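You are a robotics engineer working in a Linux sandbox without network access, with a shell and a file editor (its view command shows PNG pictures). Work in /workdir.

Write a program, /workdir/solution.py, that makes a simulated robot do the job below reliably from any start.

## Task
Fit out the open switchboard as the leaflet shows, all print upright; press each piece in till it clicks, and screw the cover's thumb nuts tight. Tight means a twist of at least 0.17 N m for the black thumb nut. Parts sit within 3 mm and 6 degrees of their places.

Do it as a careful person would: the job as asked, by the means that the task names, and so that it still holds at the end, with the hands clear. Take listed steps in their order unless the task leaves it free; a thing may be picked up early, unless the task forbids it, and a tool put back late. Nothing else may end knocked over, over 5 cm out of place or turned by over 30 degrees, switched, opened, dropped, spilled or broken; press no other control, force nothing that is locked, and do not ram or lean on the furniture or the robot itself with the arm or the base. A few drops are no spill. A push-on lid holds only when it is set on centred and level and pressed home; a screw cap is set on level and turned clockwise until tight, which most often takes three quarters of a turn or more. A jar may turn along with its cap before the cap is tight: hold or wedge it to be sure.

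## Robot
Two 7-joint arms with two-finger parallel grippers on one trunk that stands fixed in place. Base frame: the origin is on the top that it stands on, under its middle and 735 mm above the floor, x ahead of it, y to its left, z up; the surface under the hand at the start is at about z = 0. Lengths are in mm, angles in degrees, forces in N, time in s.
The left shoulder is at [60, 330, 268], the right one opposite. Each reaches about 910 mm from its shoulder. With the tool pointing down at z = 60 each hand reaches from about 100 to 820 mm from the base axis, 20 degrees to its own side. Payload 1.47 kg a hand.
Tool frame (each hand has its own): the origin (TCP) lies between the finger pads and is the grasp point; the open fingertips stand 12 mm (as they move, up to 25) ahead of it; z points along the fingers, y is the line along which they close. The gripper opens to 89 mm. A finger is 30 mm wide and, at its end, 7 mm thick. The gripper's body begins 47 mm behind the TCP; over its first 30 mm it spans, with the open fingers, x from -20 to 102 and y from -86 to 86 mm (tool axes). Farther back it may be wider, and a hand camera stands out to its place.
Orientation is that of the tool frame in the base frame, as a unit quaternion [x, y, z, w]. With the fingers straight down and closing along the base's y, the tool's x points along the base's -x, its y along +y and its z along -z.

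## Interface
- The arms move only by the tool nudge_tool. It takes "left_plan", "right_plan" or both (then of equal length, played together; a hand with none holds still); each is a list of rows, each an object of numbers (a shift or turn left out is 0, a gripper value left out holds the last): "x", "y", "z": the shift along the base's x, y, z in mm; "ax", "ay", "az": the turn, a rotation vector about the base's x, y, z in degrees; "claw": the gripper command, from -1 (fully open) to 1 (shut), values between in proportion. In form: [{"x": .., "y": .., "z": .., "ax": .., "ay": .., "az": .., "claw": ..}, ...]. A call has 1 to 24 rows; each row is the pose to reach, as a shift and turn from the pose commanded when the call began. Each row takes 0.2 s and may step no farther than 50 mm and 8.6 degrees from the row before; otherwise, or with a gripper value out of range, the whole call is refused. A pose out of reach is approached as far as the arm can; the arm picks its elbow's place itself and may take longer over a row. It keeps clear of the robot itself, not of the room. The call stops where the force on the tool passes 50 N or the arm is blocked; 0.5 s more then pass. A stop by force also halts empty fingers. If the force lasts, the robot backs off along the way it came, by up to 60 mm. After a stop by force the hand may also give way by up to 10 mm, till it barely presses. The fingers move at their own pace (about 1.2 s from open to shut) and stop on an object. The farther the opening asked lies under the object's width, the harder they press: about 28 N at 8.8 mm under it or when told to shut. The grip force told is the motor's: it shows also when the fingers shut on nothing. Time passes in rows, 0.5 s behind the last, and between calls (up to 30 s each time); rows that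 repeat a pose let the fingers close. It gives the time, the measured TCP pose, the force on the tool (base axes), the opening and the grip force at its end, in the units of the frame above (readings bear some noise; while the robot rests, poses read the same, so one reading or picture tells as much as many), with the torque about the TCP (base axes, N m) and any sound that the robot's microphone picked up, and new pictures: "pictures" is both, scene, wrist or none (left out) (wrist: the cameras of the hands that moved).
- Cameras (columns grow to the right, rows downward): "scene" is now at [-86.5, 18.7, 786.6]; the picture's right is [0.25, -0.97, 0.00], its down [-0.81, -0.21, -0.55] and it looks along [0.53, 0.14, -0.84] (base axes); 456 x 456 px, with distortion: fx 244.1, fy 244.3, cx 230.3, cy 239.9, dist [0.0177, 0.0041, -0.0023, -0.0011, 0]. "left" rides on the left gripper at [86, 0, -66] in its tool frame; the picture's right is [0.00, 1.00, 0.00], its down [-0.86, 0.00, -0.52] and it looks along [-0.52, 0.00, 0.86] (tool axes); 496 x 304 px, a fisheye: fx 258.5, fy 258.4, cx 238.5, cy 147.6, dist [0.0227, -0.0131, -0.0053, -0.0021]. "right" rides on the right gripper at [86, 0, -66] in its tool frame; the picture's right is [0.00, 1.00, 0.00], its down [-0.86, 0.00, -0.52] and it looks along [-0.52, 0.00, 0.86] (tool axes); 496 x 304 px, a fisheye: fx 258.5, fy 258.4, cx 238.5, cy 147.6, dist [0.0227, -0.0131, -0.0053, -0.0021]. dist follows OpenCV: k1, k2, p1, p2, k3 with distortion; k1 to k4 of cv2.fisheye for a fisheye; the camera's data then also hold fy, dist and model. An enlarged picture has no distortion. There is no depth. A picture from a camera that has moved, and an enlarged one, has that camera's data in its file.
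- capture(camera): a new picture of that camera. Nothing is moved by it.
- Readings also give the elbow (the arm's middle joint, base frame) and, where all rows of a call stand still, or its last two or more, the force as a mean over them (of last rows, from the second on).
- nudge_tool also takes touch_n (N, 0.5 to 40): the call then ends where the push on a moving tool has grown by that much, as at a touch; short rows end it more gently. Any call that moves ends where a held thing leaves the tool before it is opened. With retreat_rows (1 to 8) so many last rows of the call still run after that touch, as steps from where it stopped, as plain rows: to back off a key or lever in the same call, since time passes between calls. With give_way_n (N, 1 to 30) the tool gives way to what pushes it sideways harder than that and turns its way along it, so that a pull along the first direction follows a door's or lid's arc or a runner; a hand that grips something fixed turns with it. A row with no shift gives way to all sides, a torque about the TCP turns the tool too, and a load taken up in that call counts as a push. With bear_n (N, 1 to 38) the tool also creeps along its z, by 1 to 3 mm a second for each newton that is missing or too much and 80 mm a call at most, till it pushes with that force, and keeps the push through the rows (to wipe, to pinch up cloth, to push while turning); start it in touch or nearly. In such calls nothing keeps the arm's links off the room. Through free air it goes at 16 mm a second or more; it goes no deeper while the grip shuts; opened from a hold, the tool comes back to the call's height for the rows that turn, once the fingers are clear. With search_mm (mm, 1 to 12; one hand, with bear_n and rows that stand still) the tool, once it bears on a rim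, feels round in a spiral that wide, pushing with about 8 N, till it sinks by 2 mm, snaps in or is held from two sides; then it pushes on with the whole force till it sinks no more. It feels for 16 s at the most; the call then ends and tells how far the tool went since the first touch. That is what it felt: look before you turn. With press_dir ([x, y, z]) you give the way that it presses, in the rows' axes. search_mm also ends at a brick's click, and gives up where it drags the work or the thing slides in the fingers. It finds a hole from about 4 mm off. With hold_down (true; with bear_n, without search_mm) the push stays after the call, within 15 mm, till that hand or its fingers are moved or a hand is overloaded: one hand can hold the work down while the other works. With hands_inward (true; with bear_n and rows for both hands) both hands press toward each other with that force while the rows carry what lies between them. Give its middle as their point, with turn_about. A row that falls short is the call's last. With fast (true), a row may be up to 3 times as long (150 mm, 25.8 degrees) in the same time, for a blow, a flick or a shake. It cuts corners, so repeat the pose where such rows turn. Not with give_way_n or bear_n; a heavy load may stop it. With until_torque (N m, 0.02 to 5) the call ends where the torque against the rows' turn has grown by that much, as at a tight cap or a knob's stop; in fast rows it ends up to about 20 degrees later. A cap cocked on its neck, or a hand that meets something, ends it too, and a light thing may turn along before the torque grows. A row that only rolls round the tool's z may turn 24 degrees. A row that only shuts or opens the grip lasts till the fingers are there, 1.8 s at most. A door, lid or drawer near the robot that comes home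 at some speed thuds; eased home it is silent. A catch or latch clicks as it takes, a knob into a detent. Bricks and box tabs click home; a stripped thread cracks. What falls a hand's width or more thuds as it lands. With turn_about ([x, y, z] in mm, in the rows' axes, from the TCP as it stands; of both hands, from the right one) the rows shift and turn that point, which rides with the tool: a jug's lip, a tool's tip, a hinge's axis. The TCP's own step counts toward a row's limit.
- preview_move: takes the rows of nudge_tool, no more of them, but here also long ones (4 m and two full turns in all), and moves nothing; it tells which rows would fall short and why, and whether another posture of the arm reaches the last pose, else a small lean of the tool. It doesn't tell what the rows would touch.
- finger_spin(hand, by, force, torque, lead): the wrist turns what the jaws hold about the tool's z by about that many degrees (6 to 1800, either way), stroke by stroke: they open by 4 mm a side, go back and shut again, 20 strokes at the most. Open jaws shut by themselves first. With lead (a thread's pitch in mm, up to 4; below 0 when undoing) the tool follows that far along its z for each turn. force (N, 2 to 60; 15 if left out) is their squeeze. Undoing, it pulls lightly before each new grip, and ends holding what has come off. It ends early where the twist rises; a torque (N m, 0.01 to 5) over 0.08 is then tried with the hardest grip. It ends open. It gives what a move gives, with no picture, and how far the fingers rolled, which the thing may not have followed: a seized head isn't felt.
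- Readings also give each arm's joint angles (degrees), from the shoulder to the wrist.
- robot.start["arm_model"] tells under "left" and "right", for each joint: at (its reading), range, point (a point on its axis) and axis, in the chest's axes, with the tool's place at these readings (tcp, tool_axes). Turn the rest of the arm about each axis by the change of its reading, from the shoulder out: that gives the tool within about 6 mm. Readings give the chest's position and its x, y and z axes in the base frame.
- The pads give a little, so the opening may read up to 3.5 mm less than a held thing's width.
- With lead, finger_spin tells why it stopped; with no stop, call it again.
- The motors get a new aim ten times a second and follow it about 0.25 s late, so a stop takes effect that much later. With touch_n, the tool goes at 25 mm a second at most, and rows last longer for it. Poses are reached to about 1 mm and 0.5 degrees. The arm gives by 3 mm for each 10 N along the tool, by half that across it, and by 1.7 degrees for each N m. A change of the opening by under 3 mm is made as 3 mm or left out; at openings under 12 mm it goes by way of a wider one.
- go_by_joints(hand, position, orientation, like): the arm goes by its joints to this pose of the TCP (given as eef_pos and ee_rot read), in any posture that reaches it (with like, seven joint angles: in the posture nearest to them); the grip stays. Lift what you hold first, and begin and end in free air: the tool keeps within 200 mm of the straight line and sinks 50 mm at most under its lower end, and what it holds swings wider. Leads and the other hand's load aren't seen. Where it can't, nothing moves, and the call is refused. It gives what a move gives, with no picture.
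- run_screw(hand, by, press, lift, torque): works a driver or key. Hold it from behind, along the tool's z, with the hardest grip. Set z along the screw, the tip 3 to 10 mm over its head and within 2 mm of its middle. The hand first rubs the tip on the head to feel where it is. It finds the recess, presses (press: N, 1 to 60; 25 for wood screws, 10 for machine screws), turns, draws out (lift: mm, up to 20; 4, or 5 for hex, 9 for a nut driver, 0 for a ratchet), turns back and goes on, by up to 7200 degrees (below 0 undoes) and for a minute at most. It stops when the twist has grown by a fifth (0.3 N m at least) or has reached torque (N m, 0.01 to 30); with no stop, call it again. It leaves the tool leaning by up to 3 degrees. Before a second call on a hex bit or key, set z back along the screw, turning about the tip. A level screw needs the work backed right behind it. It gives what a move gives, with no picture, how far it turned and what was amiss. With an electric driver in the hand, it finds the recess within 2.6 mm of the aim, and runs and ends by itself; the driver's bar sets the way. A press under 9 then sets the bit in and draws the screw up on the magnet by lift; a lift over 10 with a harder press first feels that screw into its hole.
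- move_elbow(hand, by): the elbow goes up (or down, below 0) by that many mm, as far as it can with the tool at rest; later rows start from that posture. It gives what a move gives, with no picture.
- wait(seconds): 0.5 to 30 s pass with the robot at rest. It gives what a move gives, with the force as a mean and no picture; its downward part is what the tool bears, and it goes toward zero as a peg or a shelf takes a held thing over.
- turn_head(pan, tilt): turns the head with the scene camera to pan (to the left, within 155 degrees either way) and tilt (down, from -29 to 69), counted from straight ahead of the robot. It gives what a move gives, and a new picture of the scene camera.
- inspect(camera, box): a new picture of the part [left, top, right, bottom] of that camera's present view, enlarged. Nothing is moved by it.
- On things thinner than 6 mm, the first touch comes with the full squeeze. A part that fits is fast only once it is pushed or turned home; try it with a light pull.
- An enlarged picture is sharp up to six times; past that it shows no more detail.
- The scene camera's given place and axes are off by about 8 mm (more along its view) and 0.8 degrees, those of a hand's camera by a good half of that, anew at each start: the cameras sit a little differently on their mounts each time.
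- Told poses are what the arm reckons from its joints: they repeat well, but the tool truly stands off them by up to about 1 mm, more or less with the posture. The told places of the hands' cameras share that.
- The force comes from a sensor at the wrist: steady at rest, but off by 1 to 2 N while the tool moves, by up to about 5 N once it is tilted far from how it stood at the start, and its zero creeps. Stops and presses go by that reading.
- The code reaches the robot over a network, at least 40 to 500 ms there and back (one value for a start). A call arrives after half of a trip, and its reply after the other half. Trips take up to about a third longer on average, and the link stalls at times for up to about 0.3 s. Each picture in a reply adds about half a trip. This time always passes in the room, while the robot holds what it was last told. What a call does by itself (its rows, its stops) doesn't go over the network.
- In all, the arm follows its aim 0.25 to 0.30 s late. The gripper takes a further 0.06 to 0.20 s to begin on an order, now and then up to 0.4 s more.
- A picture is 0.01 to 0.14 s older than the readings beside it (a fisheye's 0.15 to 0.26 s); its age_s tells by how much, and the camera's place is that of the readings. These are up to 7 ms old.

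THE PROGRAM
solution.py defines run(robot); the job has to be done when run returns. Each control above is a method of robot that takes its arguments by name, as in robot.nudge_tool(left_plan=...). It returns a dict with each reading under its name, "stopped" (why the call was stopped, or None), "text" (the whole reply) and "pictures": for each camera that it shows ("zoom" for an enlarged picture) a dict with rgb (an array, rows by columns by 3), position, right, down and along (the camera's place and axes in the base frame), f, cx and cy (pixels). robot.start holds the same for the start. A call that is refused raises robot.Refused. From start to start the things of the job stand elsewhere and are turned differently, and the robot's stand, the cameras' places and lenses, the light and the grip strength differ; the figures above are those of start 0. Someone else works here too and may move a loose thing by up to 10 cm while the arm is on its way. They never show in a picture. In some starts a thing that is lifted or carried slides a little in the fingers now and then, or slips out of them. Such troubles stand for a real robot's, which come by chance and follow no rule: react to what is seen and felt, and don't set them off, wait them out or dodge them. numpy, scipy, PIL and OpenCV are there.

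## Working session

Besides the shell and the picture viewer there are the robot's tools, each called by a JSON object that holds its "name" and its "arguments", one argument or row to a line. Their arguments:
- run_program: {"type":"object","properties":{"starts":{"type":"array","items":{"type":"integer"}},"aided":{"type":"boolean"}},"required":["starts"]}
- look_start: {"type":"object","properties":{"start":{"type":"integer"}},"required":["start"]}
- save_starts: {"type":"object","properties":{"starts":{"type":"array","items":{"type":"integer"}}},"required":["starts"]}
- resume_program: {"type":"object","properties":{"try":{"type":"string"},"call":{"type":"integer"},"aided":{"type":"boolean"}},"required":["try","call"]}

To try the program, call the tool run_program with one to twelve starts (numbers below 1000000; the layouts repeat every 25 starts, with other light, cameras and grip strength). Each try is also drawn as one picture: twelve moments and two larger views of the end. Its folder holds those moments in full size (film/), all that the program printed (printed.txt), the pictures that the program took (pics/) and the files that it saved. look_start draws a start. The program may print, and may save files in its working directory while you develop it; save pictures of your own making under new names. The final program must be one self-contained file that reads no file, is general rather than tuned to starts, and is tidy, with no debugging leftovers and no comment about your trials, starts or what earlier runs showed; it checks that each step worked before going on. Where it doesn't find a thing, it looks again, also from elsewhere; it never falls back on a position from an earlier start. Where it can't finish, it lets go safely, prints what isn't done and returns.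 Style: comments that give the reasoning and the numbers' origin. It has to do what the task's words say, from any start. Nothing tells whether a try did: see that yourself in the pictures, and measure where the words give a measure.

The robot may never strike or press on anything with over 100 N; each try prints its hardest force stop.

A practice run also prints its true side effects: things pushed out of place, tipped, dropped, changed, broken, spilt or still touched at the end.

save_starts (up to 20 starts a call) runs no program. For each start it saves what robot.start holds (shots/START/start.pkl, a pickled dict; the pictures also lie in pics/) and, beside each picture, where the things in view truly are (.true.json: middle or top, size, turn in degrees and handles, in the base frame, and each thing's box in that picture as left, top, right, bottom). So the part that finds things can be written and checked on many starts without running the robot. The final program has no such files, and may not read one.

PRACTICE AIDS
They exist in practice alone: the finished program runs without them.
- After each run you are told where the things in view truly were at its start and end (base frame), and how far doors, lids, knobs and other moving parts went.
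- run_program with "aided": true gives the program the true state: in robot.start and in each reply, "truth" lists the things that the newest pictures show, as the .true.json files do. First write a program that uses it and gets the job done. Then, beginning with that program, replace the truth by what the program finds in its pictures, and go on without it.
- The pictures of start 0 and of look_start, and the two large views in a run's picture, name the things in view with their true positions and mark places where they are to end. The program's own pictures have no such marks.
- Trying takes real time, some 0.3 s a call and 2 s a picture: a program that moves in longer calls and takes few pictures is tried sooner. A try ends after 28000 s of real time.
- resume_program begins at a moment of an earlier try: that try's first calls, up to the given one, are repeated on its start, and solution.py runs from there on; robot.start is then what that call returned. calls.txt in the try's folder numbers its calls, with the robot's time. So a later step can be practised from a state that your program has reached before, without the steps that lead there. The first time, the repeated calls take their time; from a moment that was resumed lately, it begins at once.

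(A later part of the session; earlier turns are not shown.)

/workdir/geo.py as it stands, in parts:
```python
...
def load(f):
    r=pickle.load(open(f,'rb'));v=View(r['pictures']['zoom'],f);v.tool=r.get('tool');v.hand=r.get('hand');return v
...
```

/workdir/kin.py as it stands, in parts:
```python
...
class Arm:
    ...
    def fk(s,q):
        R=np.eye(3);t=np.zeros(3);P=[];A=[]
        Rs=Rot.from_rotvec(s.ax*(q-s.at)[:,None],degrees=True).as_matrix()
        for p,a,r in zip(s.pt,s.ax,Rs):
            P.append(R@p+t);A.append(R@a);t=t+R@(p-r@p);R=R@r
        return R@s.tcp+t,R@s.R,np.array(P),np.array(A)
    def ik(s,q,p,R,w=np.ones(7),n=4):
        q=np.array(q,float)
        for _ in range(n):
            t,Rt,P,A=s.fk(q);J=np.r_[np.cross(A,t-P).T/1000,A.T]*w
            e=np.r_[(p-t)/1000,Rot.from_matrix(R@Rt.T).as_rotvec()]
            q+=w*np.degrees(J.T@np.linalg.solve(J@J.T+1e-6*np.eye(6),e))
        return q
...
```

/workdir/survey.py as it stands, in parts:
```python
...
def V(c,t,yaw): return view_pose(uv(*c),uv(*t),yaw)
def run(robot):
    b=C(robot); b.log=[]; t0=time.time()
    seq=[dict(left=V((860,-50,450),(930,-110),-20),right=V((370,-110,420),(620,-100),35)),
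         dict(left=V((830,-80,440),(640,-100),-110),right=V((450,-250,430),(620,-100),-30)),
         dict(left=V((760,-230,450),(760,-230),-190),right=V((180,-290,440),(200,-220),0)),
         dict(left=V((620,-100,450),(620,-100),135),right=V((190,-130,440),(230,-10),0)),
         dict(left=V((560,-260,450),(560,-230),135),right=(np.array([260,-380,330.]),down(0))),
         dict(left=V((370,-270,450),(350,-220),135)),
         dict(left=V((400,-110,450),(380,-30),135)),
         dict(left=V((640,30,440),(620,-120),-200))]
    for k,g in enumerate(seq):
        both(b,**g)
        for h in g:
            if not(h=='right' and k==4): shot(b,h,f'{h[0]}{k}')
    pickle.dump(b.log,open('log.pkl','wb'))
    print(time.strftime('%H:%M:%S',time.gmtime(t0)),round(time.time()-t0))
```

View /workdir/v/s19.png

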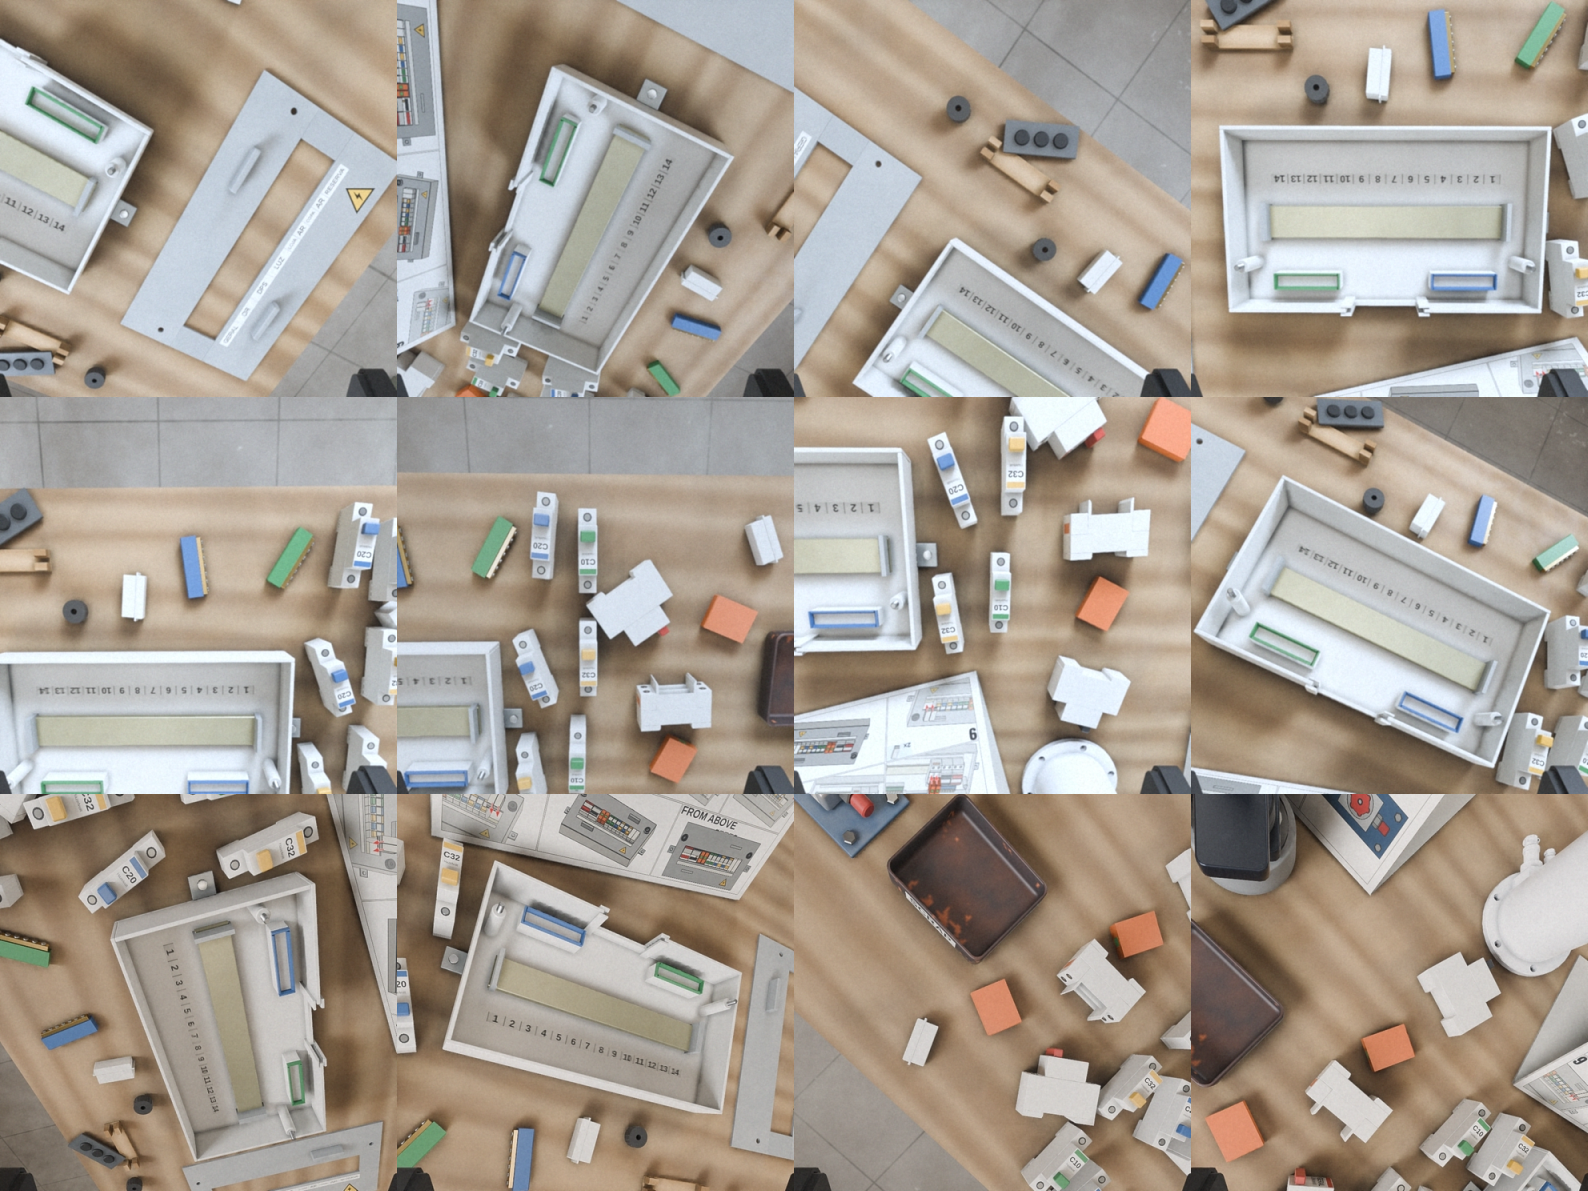

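View /workdir/v/leaf0.png

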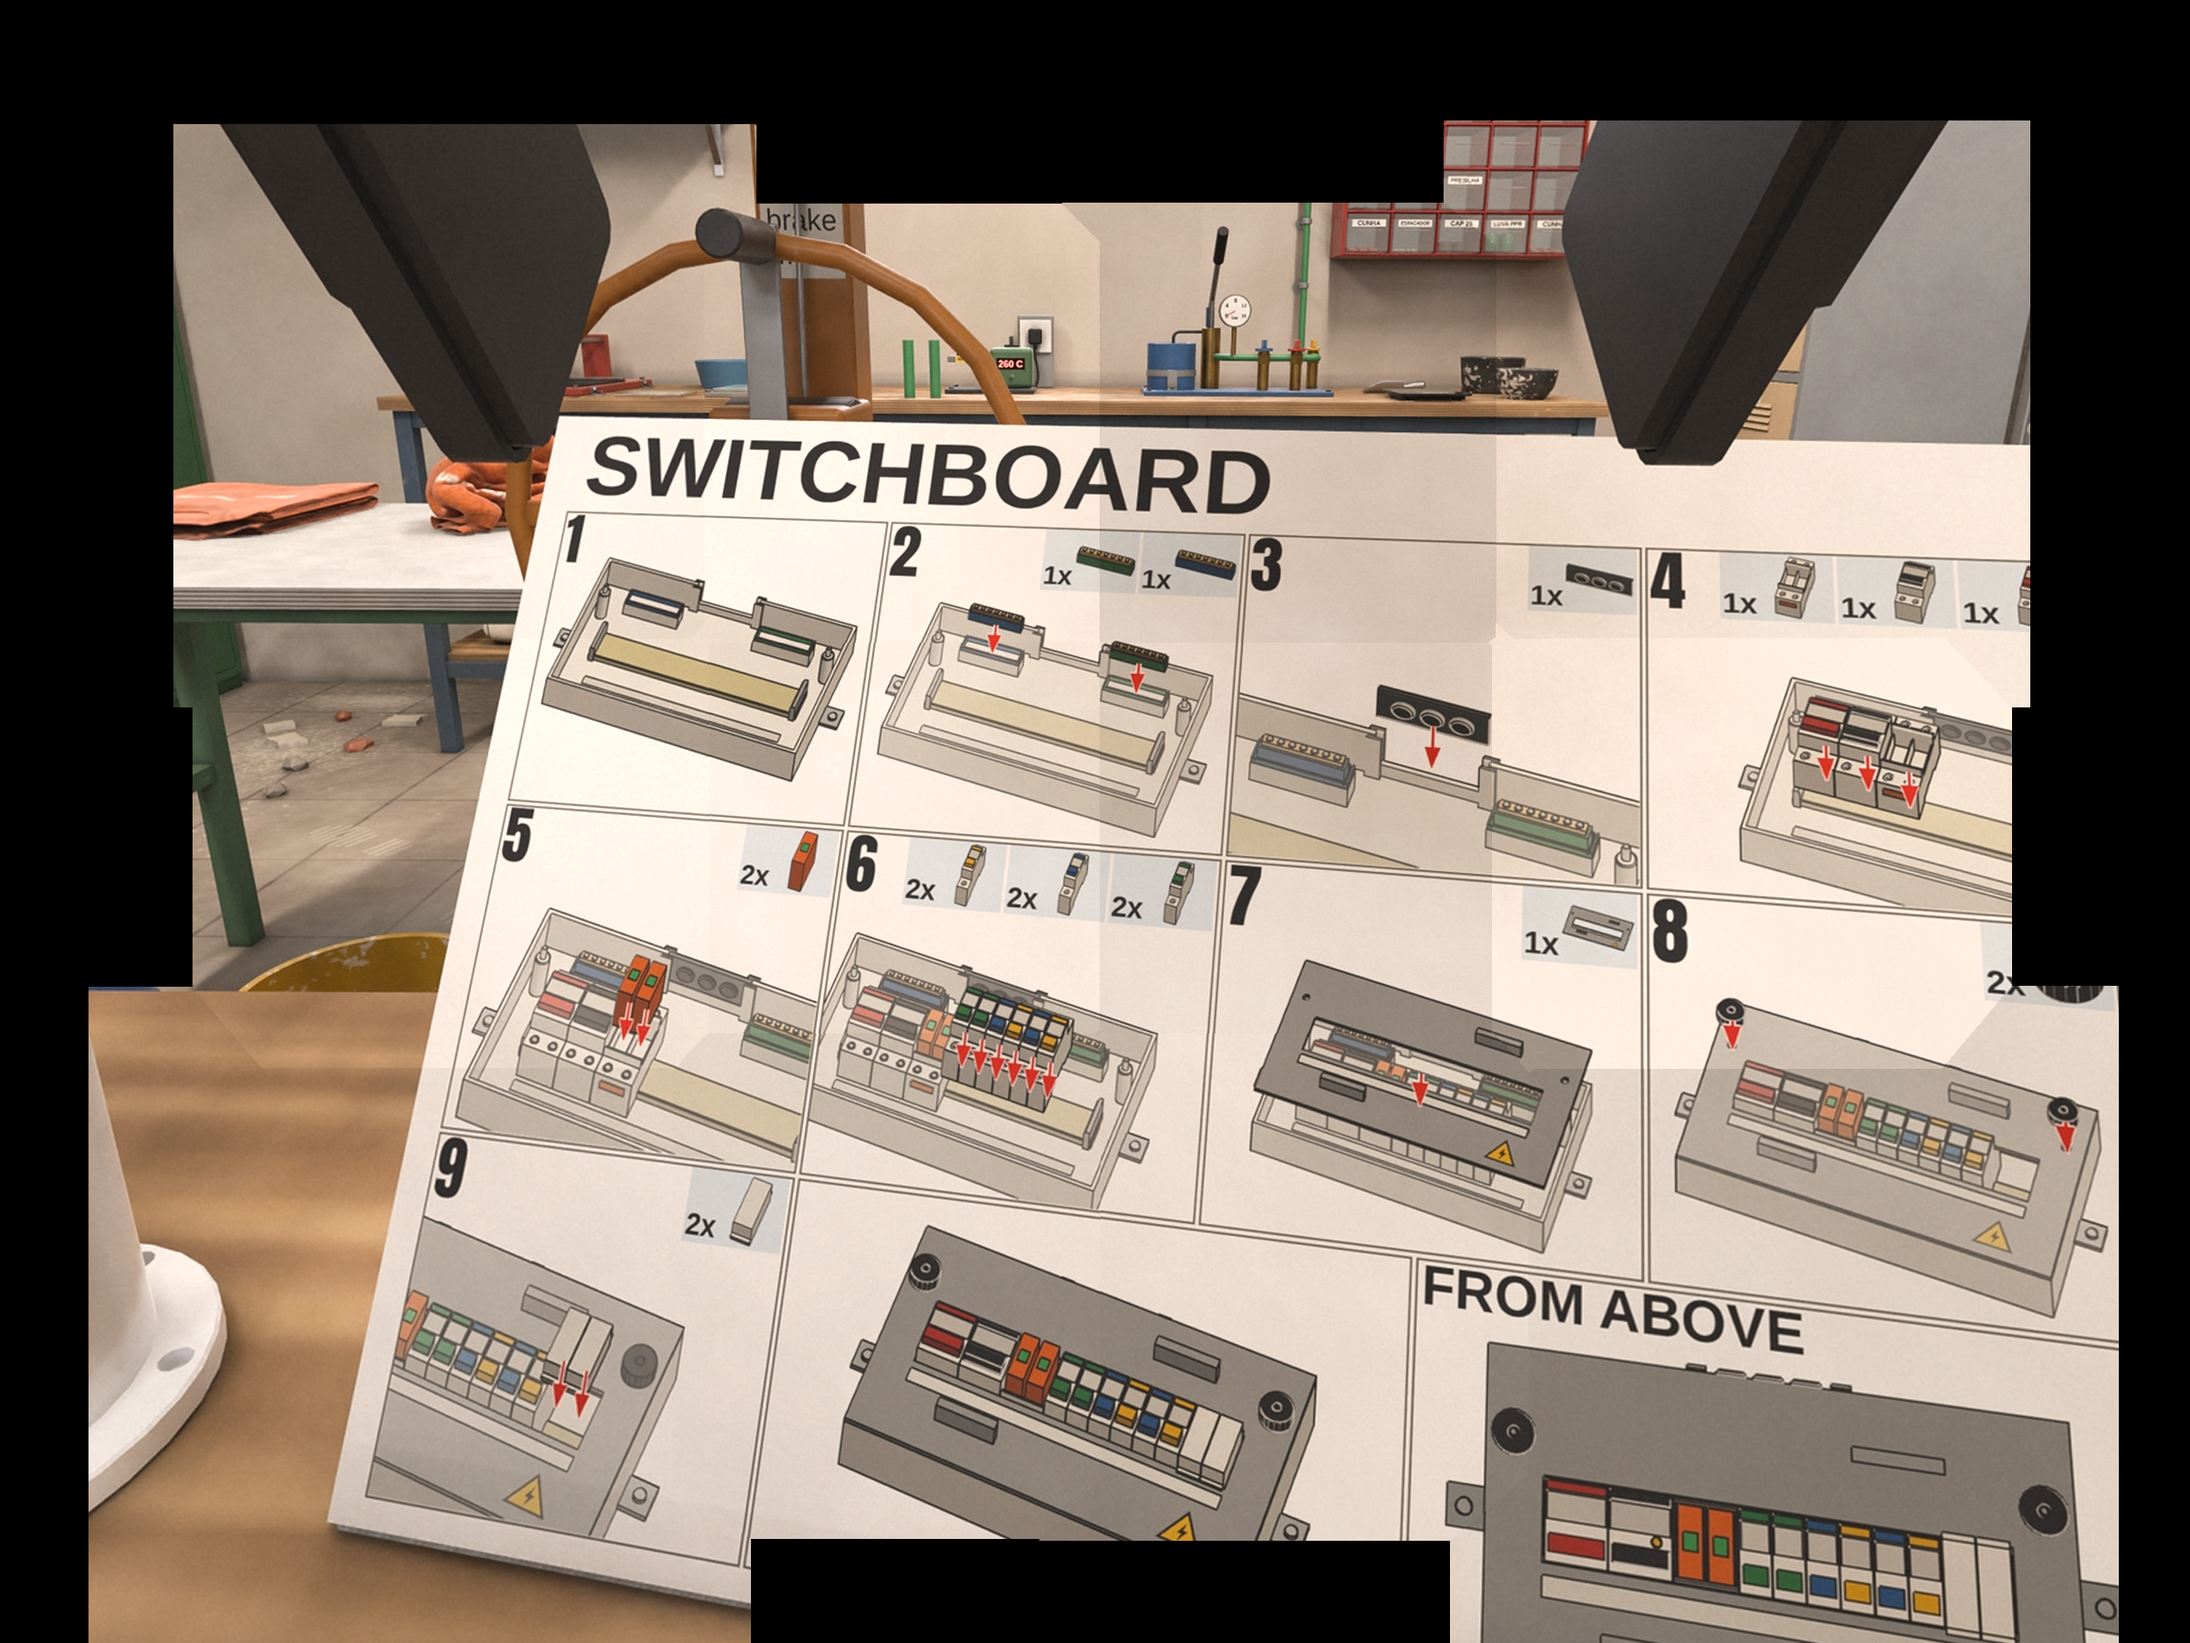

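```bash
cd /workdir; cat > t3.py <<'E'
from kin import *
from survey import V
np.set_printoptions(precision=0,suppress=True,linewidth=200)
st=pickle.load(open('shots/19/start.pkl','rb'))
for h in('left','right'): print(st['arm_model'][h]['range'])
def go(h,g,q=None):
    a=Arm(st,h);q=a.at.copy() if q is None else q;p0,R0,_,_=a.fk(q);p1,R1=g;rv=Rot.from_matrix(R1@R0.T).as_rotvec()
    for f in np.linspace(0,1,20): q=a.ik(q,p0+f*(p1-p0),Rot.from_rotvec(rv*f).as_matrix()@R0)
    print(h,p1,q,np.linalg.norm(a.fk(q)[0]-p1).round(1));return q
for c,t,y in(((860,-50,450),(930,-110),-20),((830,-50,420),(930,-110),-45),((800,-40,420),(930,-110),-30),((850,-60,420),(930,-110),-60)): go('left',V(c,t,y))
for c,t,y in(((370,-110,420),(620,-100),35),((370,-150,410),(620,-100),35),((360,-170,400),(620,-100),45)): go('right',V(c,t,y))
E
python3 t3.py
```

```text
[[-175.0, 175.0], [-116.0, 118.0], [-175.0, 175.0], [-3.0, 181.0], [-175.0, 175.0], [-95.0, 178.0], [-175.0, 175.0]]
[[-175.0, 175.0], [-116.0, 118.0], [-175.0, 175.0], [-3.0, 181.0], [-175.0, 175.0], [-95.0, 178.0], [-175.0, 175.0]]
left [712. 556. 367.] [1701. -194.  -60.   76. -683. 1214.  100.] 1009.8
left [684. 520. 336.] [-22.  43.  30.  43. -40.  98. 133.] 0.0
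left [668. 519. 343.] [-25.  39.  30.  48. -36.  97. 148.] 0.0
left [690. 517. 331.] [-23.  40.  31.  50. -42.  93. 121.] 0.0
right [411. 245. 366.] [  56.   52.    9.   19.   -5.  101. -157.] 1.3
right [435. 221. 356.] [  46.   37.   13.   48.    1.   86. -161.] 0.0
right [434. 210. 351.] [  45.   31.   13.   58.   -0.   80. -171.] 0.0
```

```bash
cd /workdir; sed -i 's/left=V((860,-50,450),(930,-110),-20),right=V((370,-110,420),(620,-100),35)/left=V((830,-50,420),(930,-110),-45),right=V((370,-160,400),(620,-100),30)/' survey.py; cp survey.py solution.py
```

```text
(no output)
```

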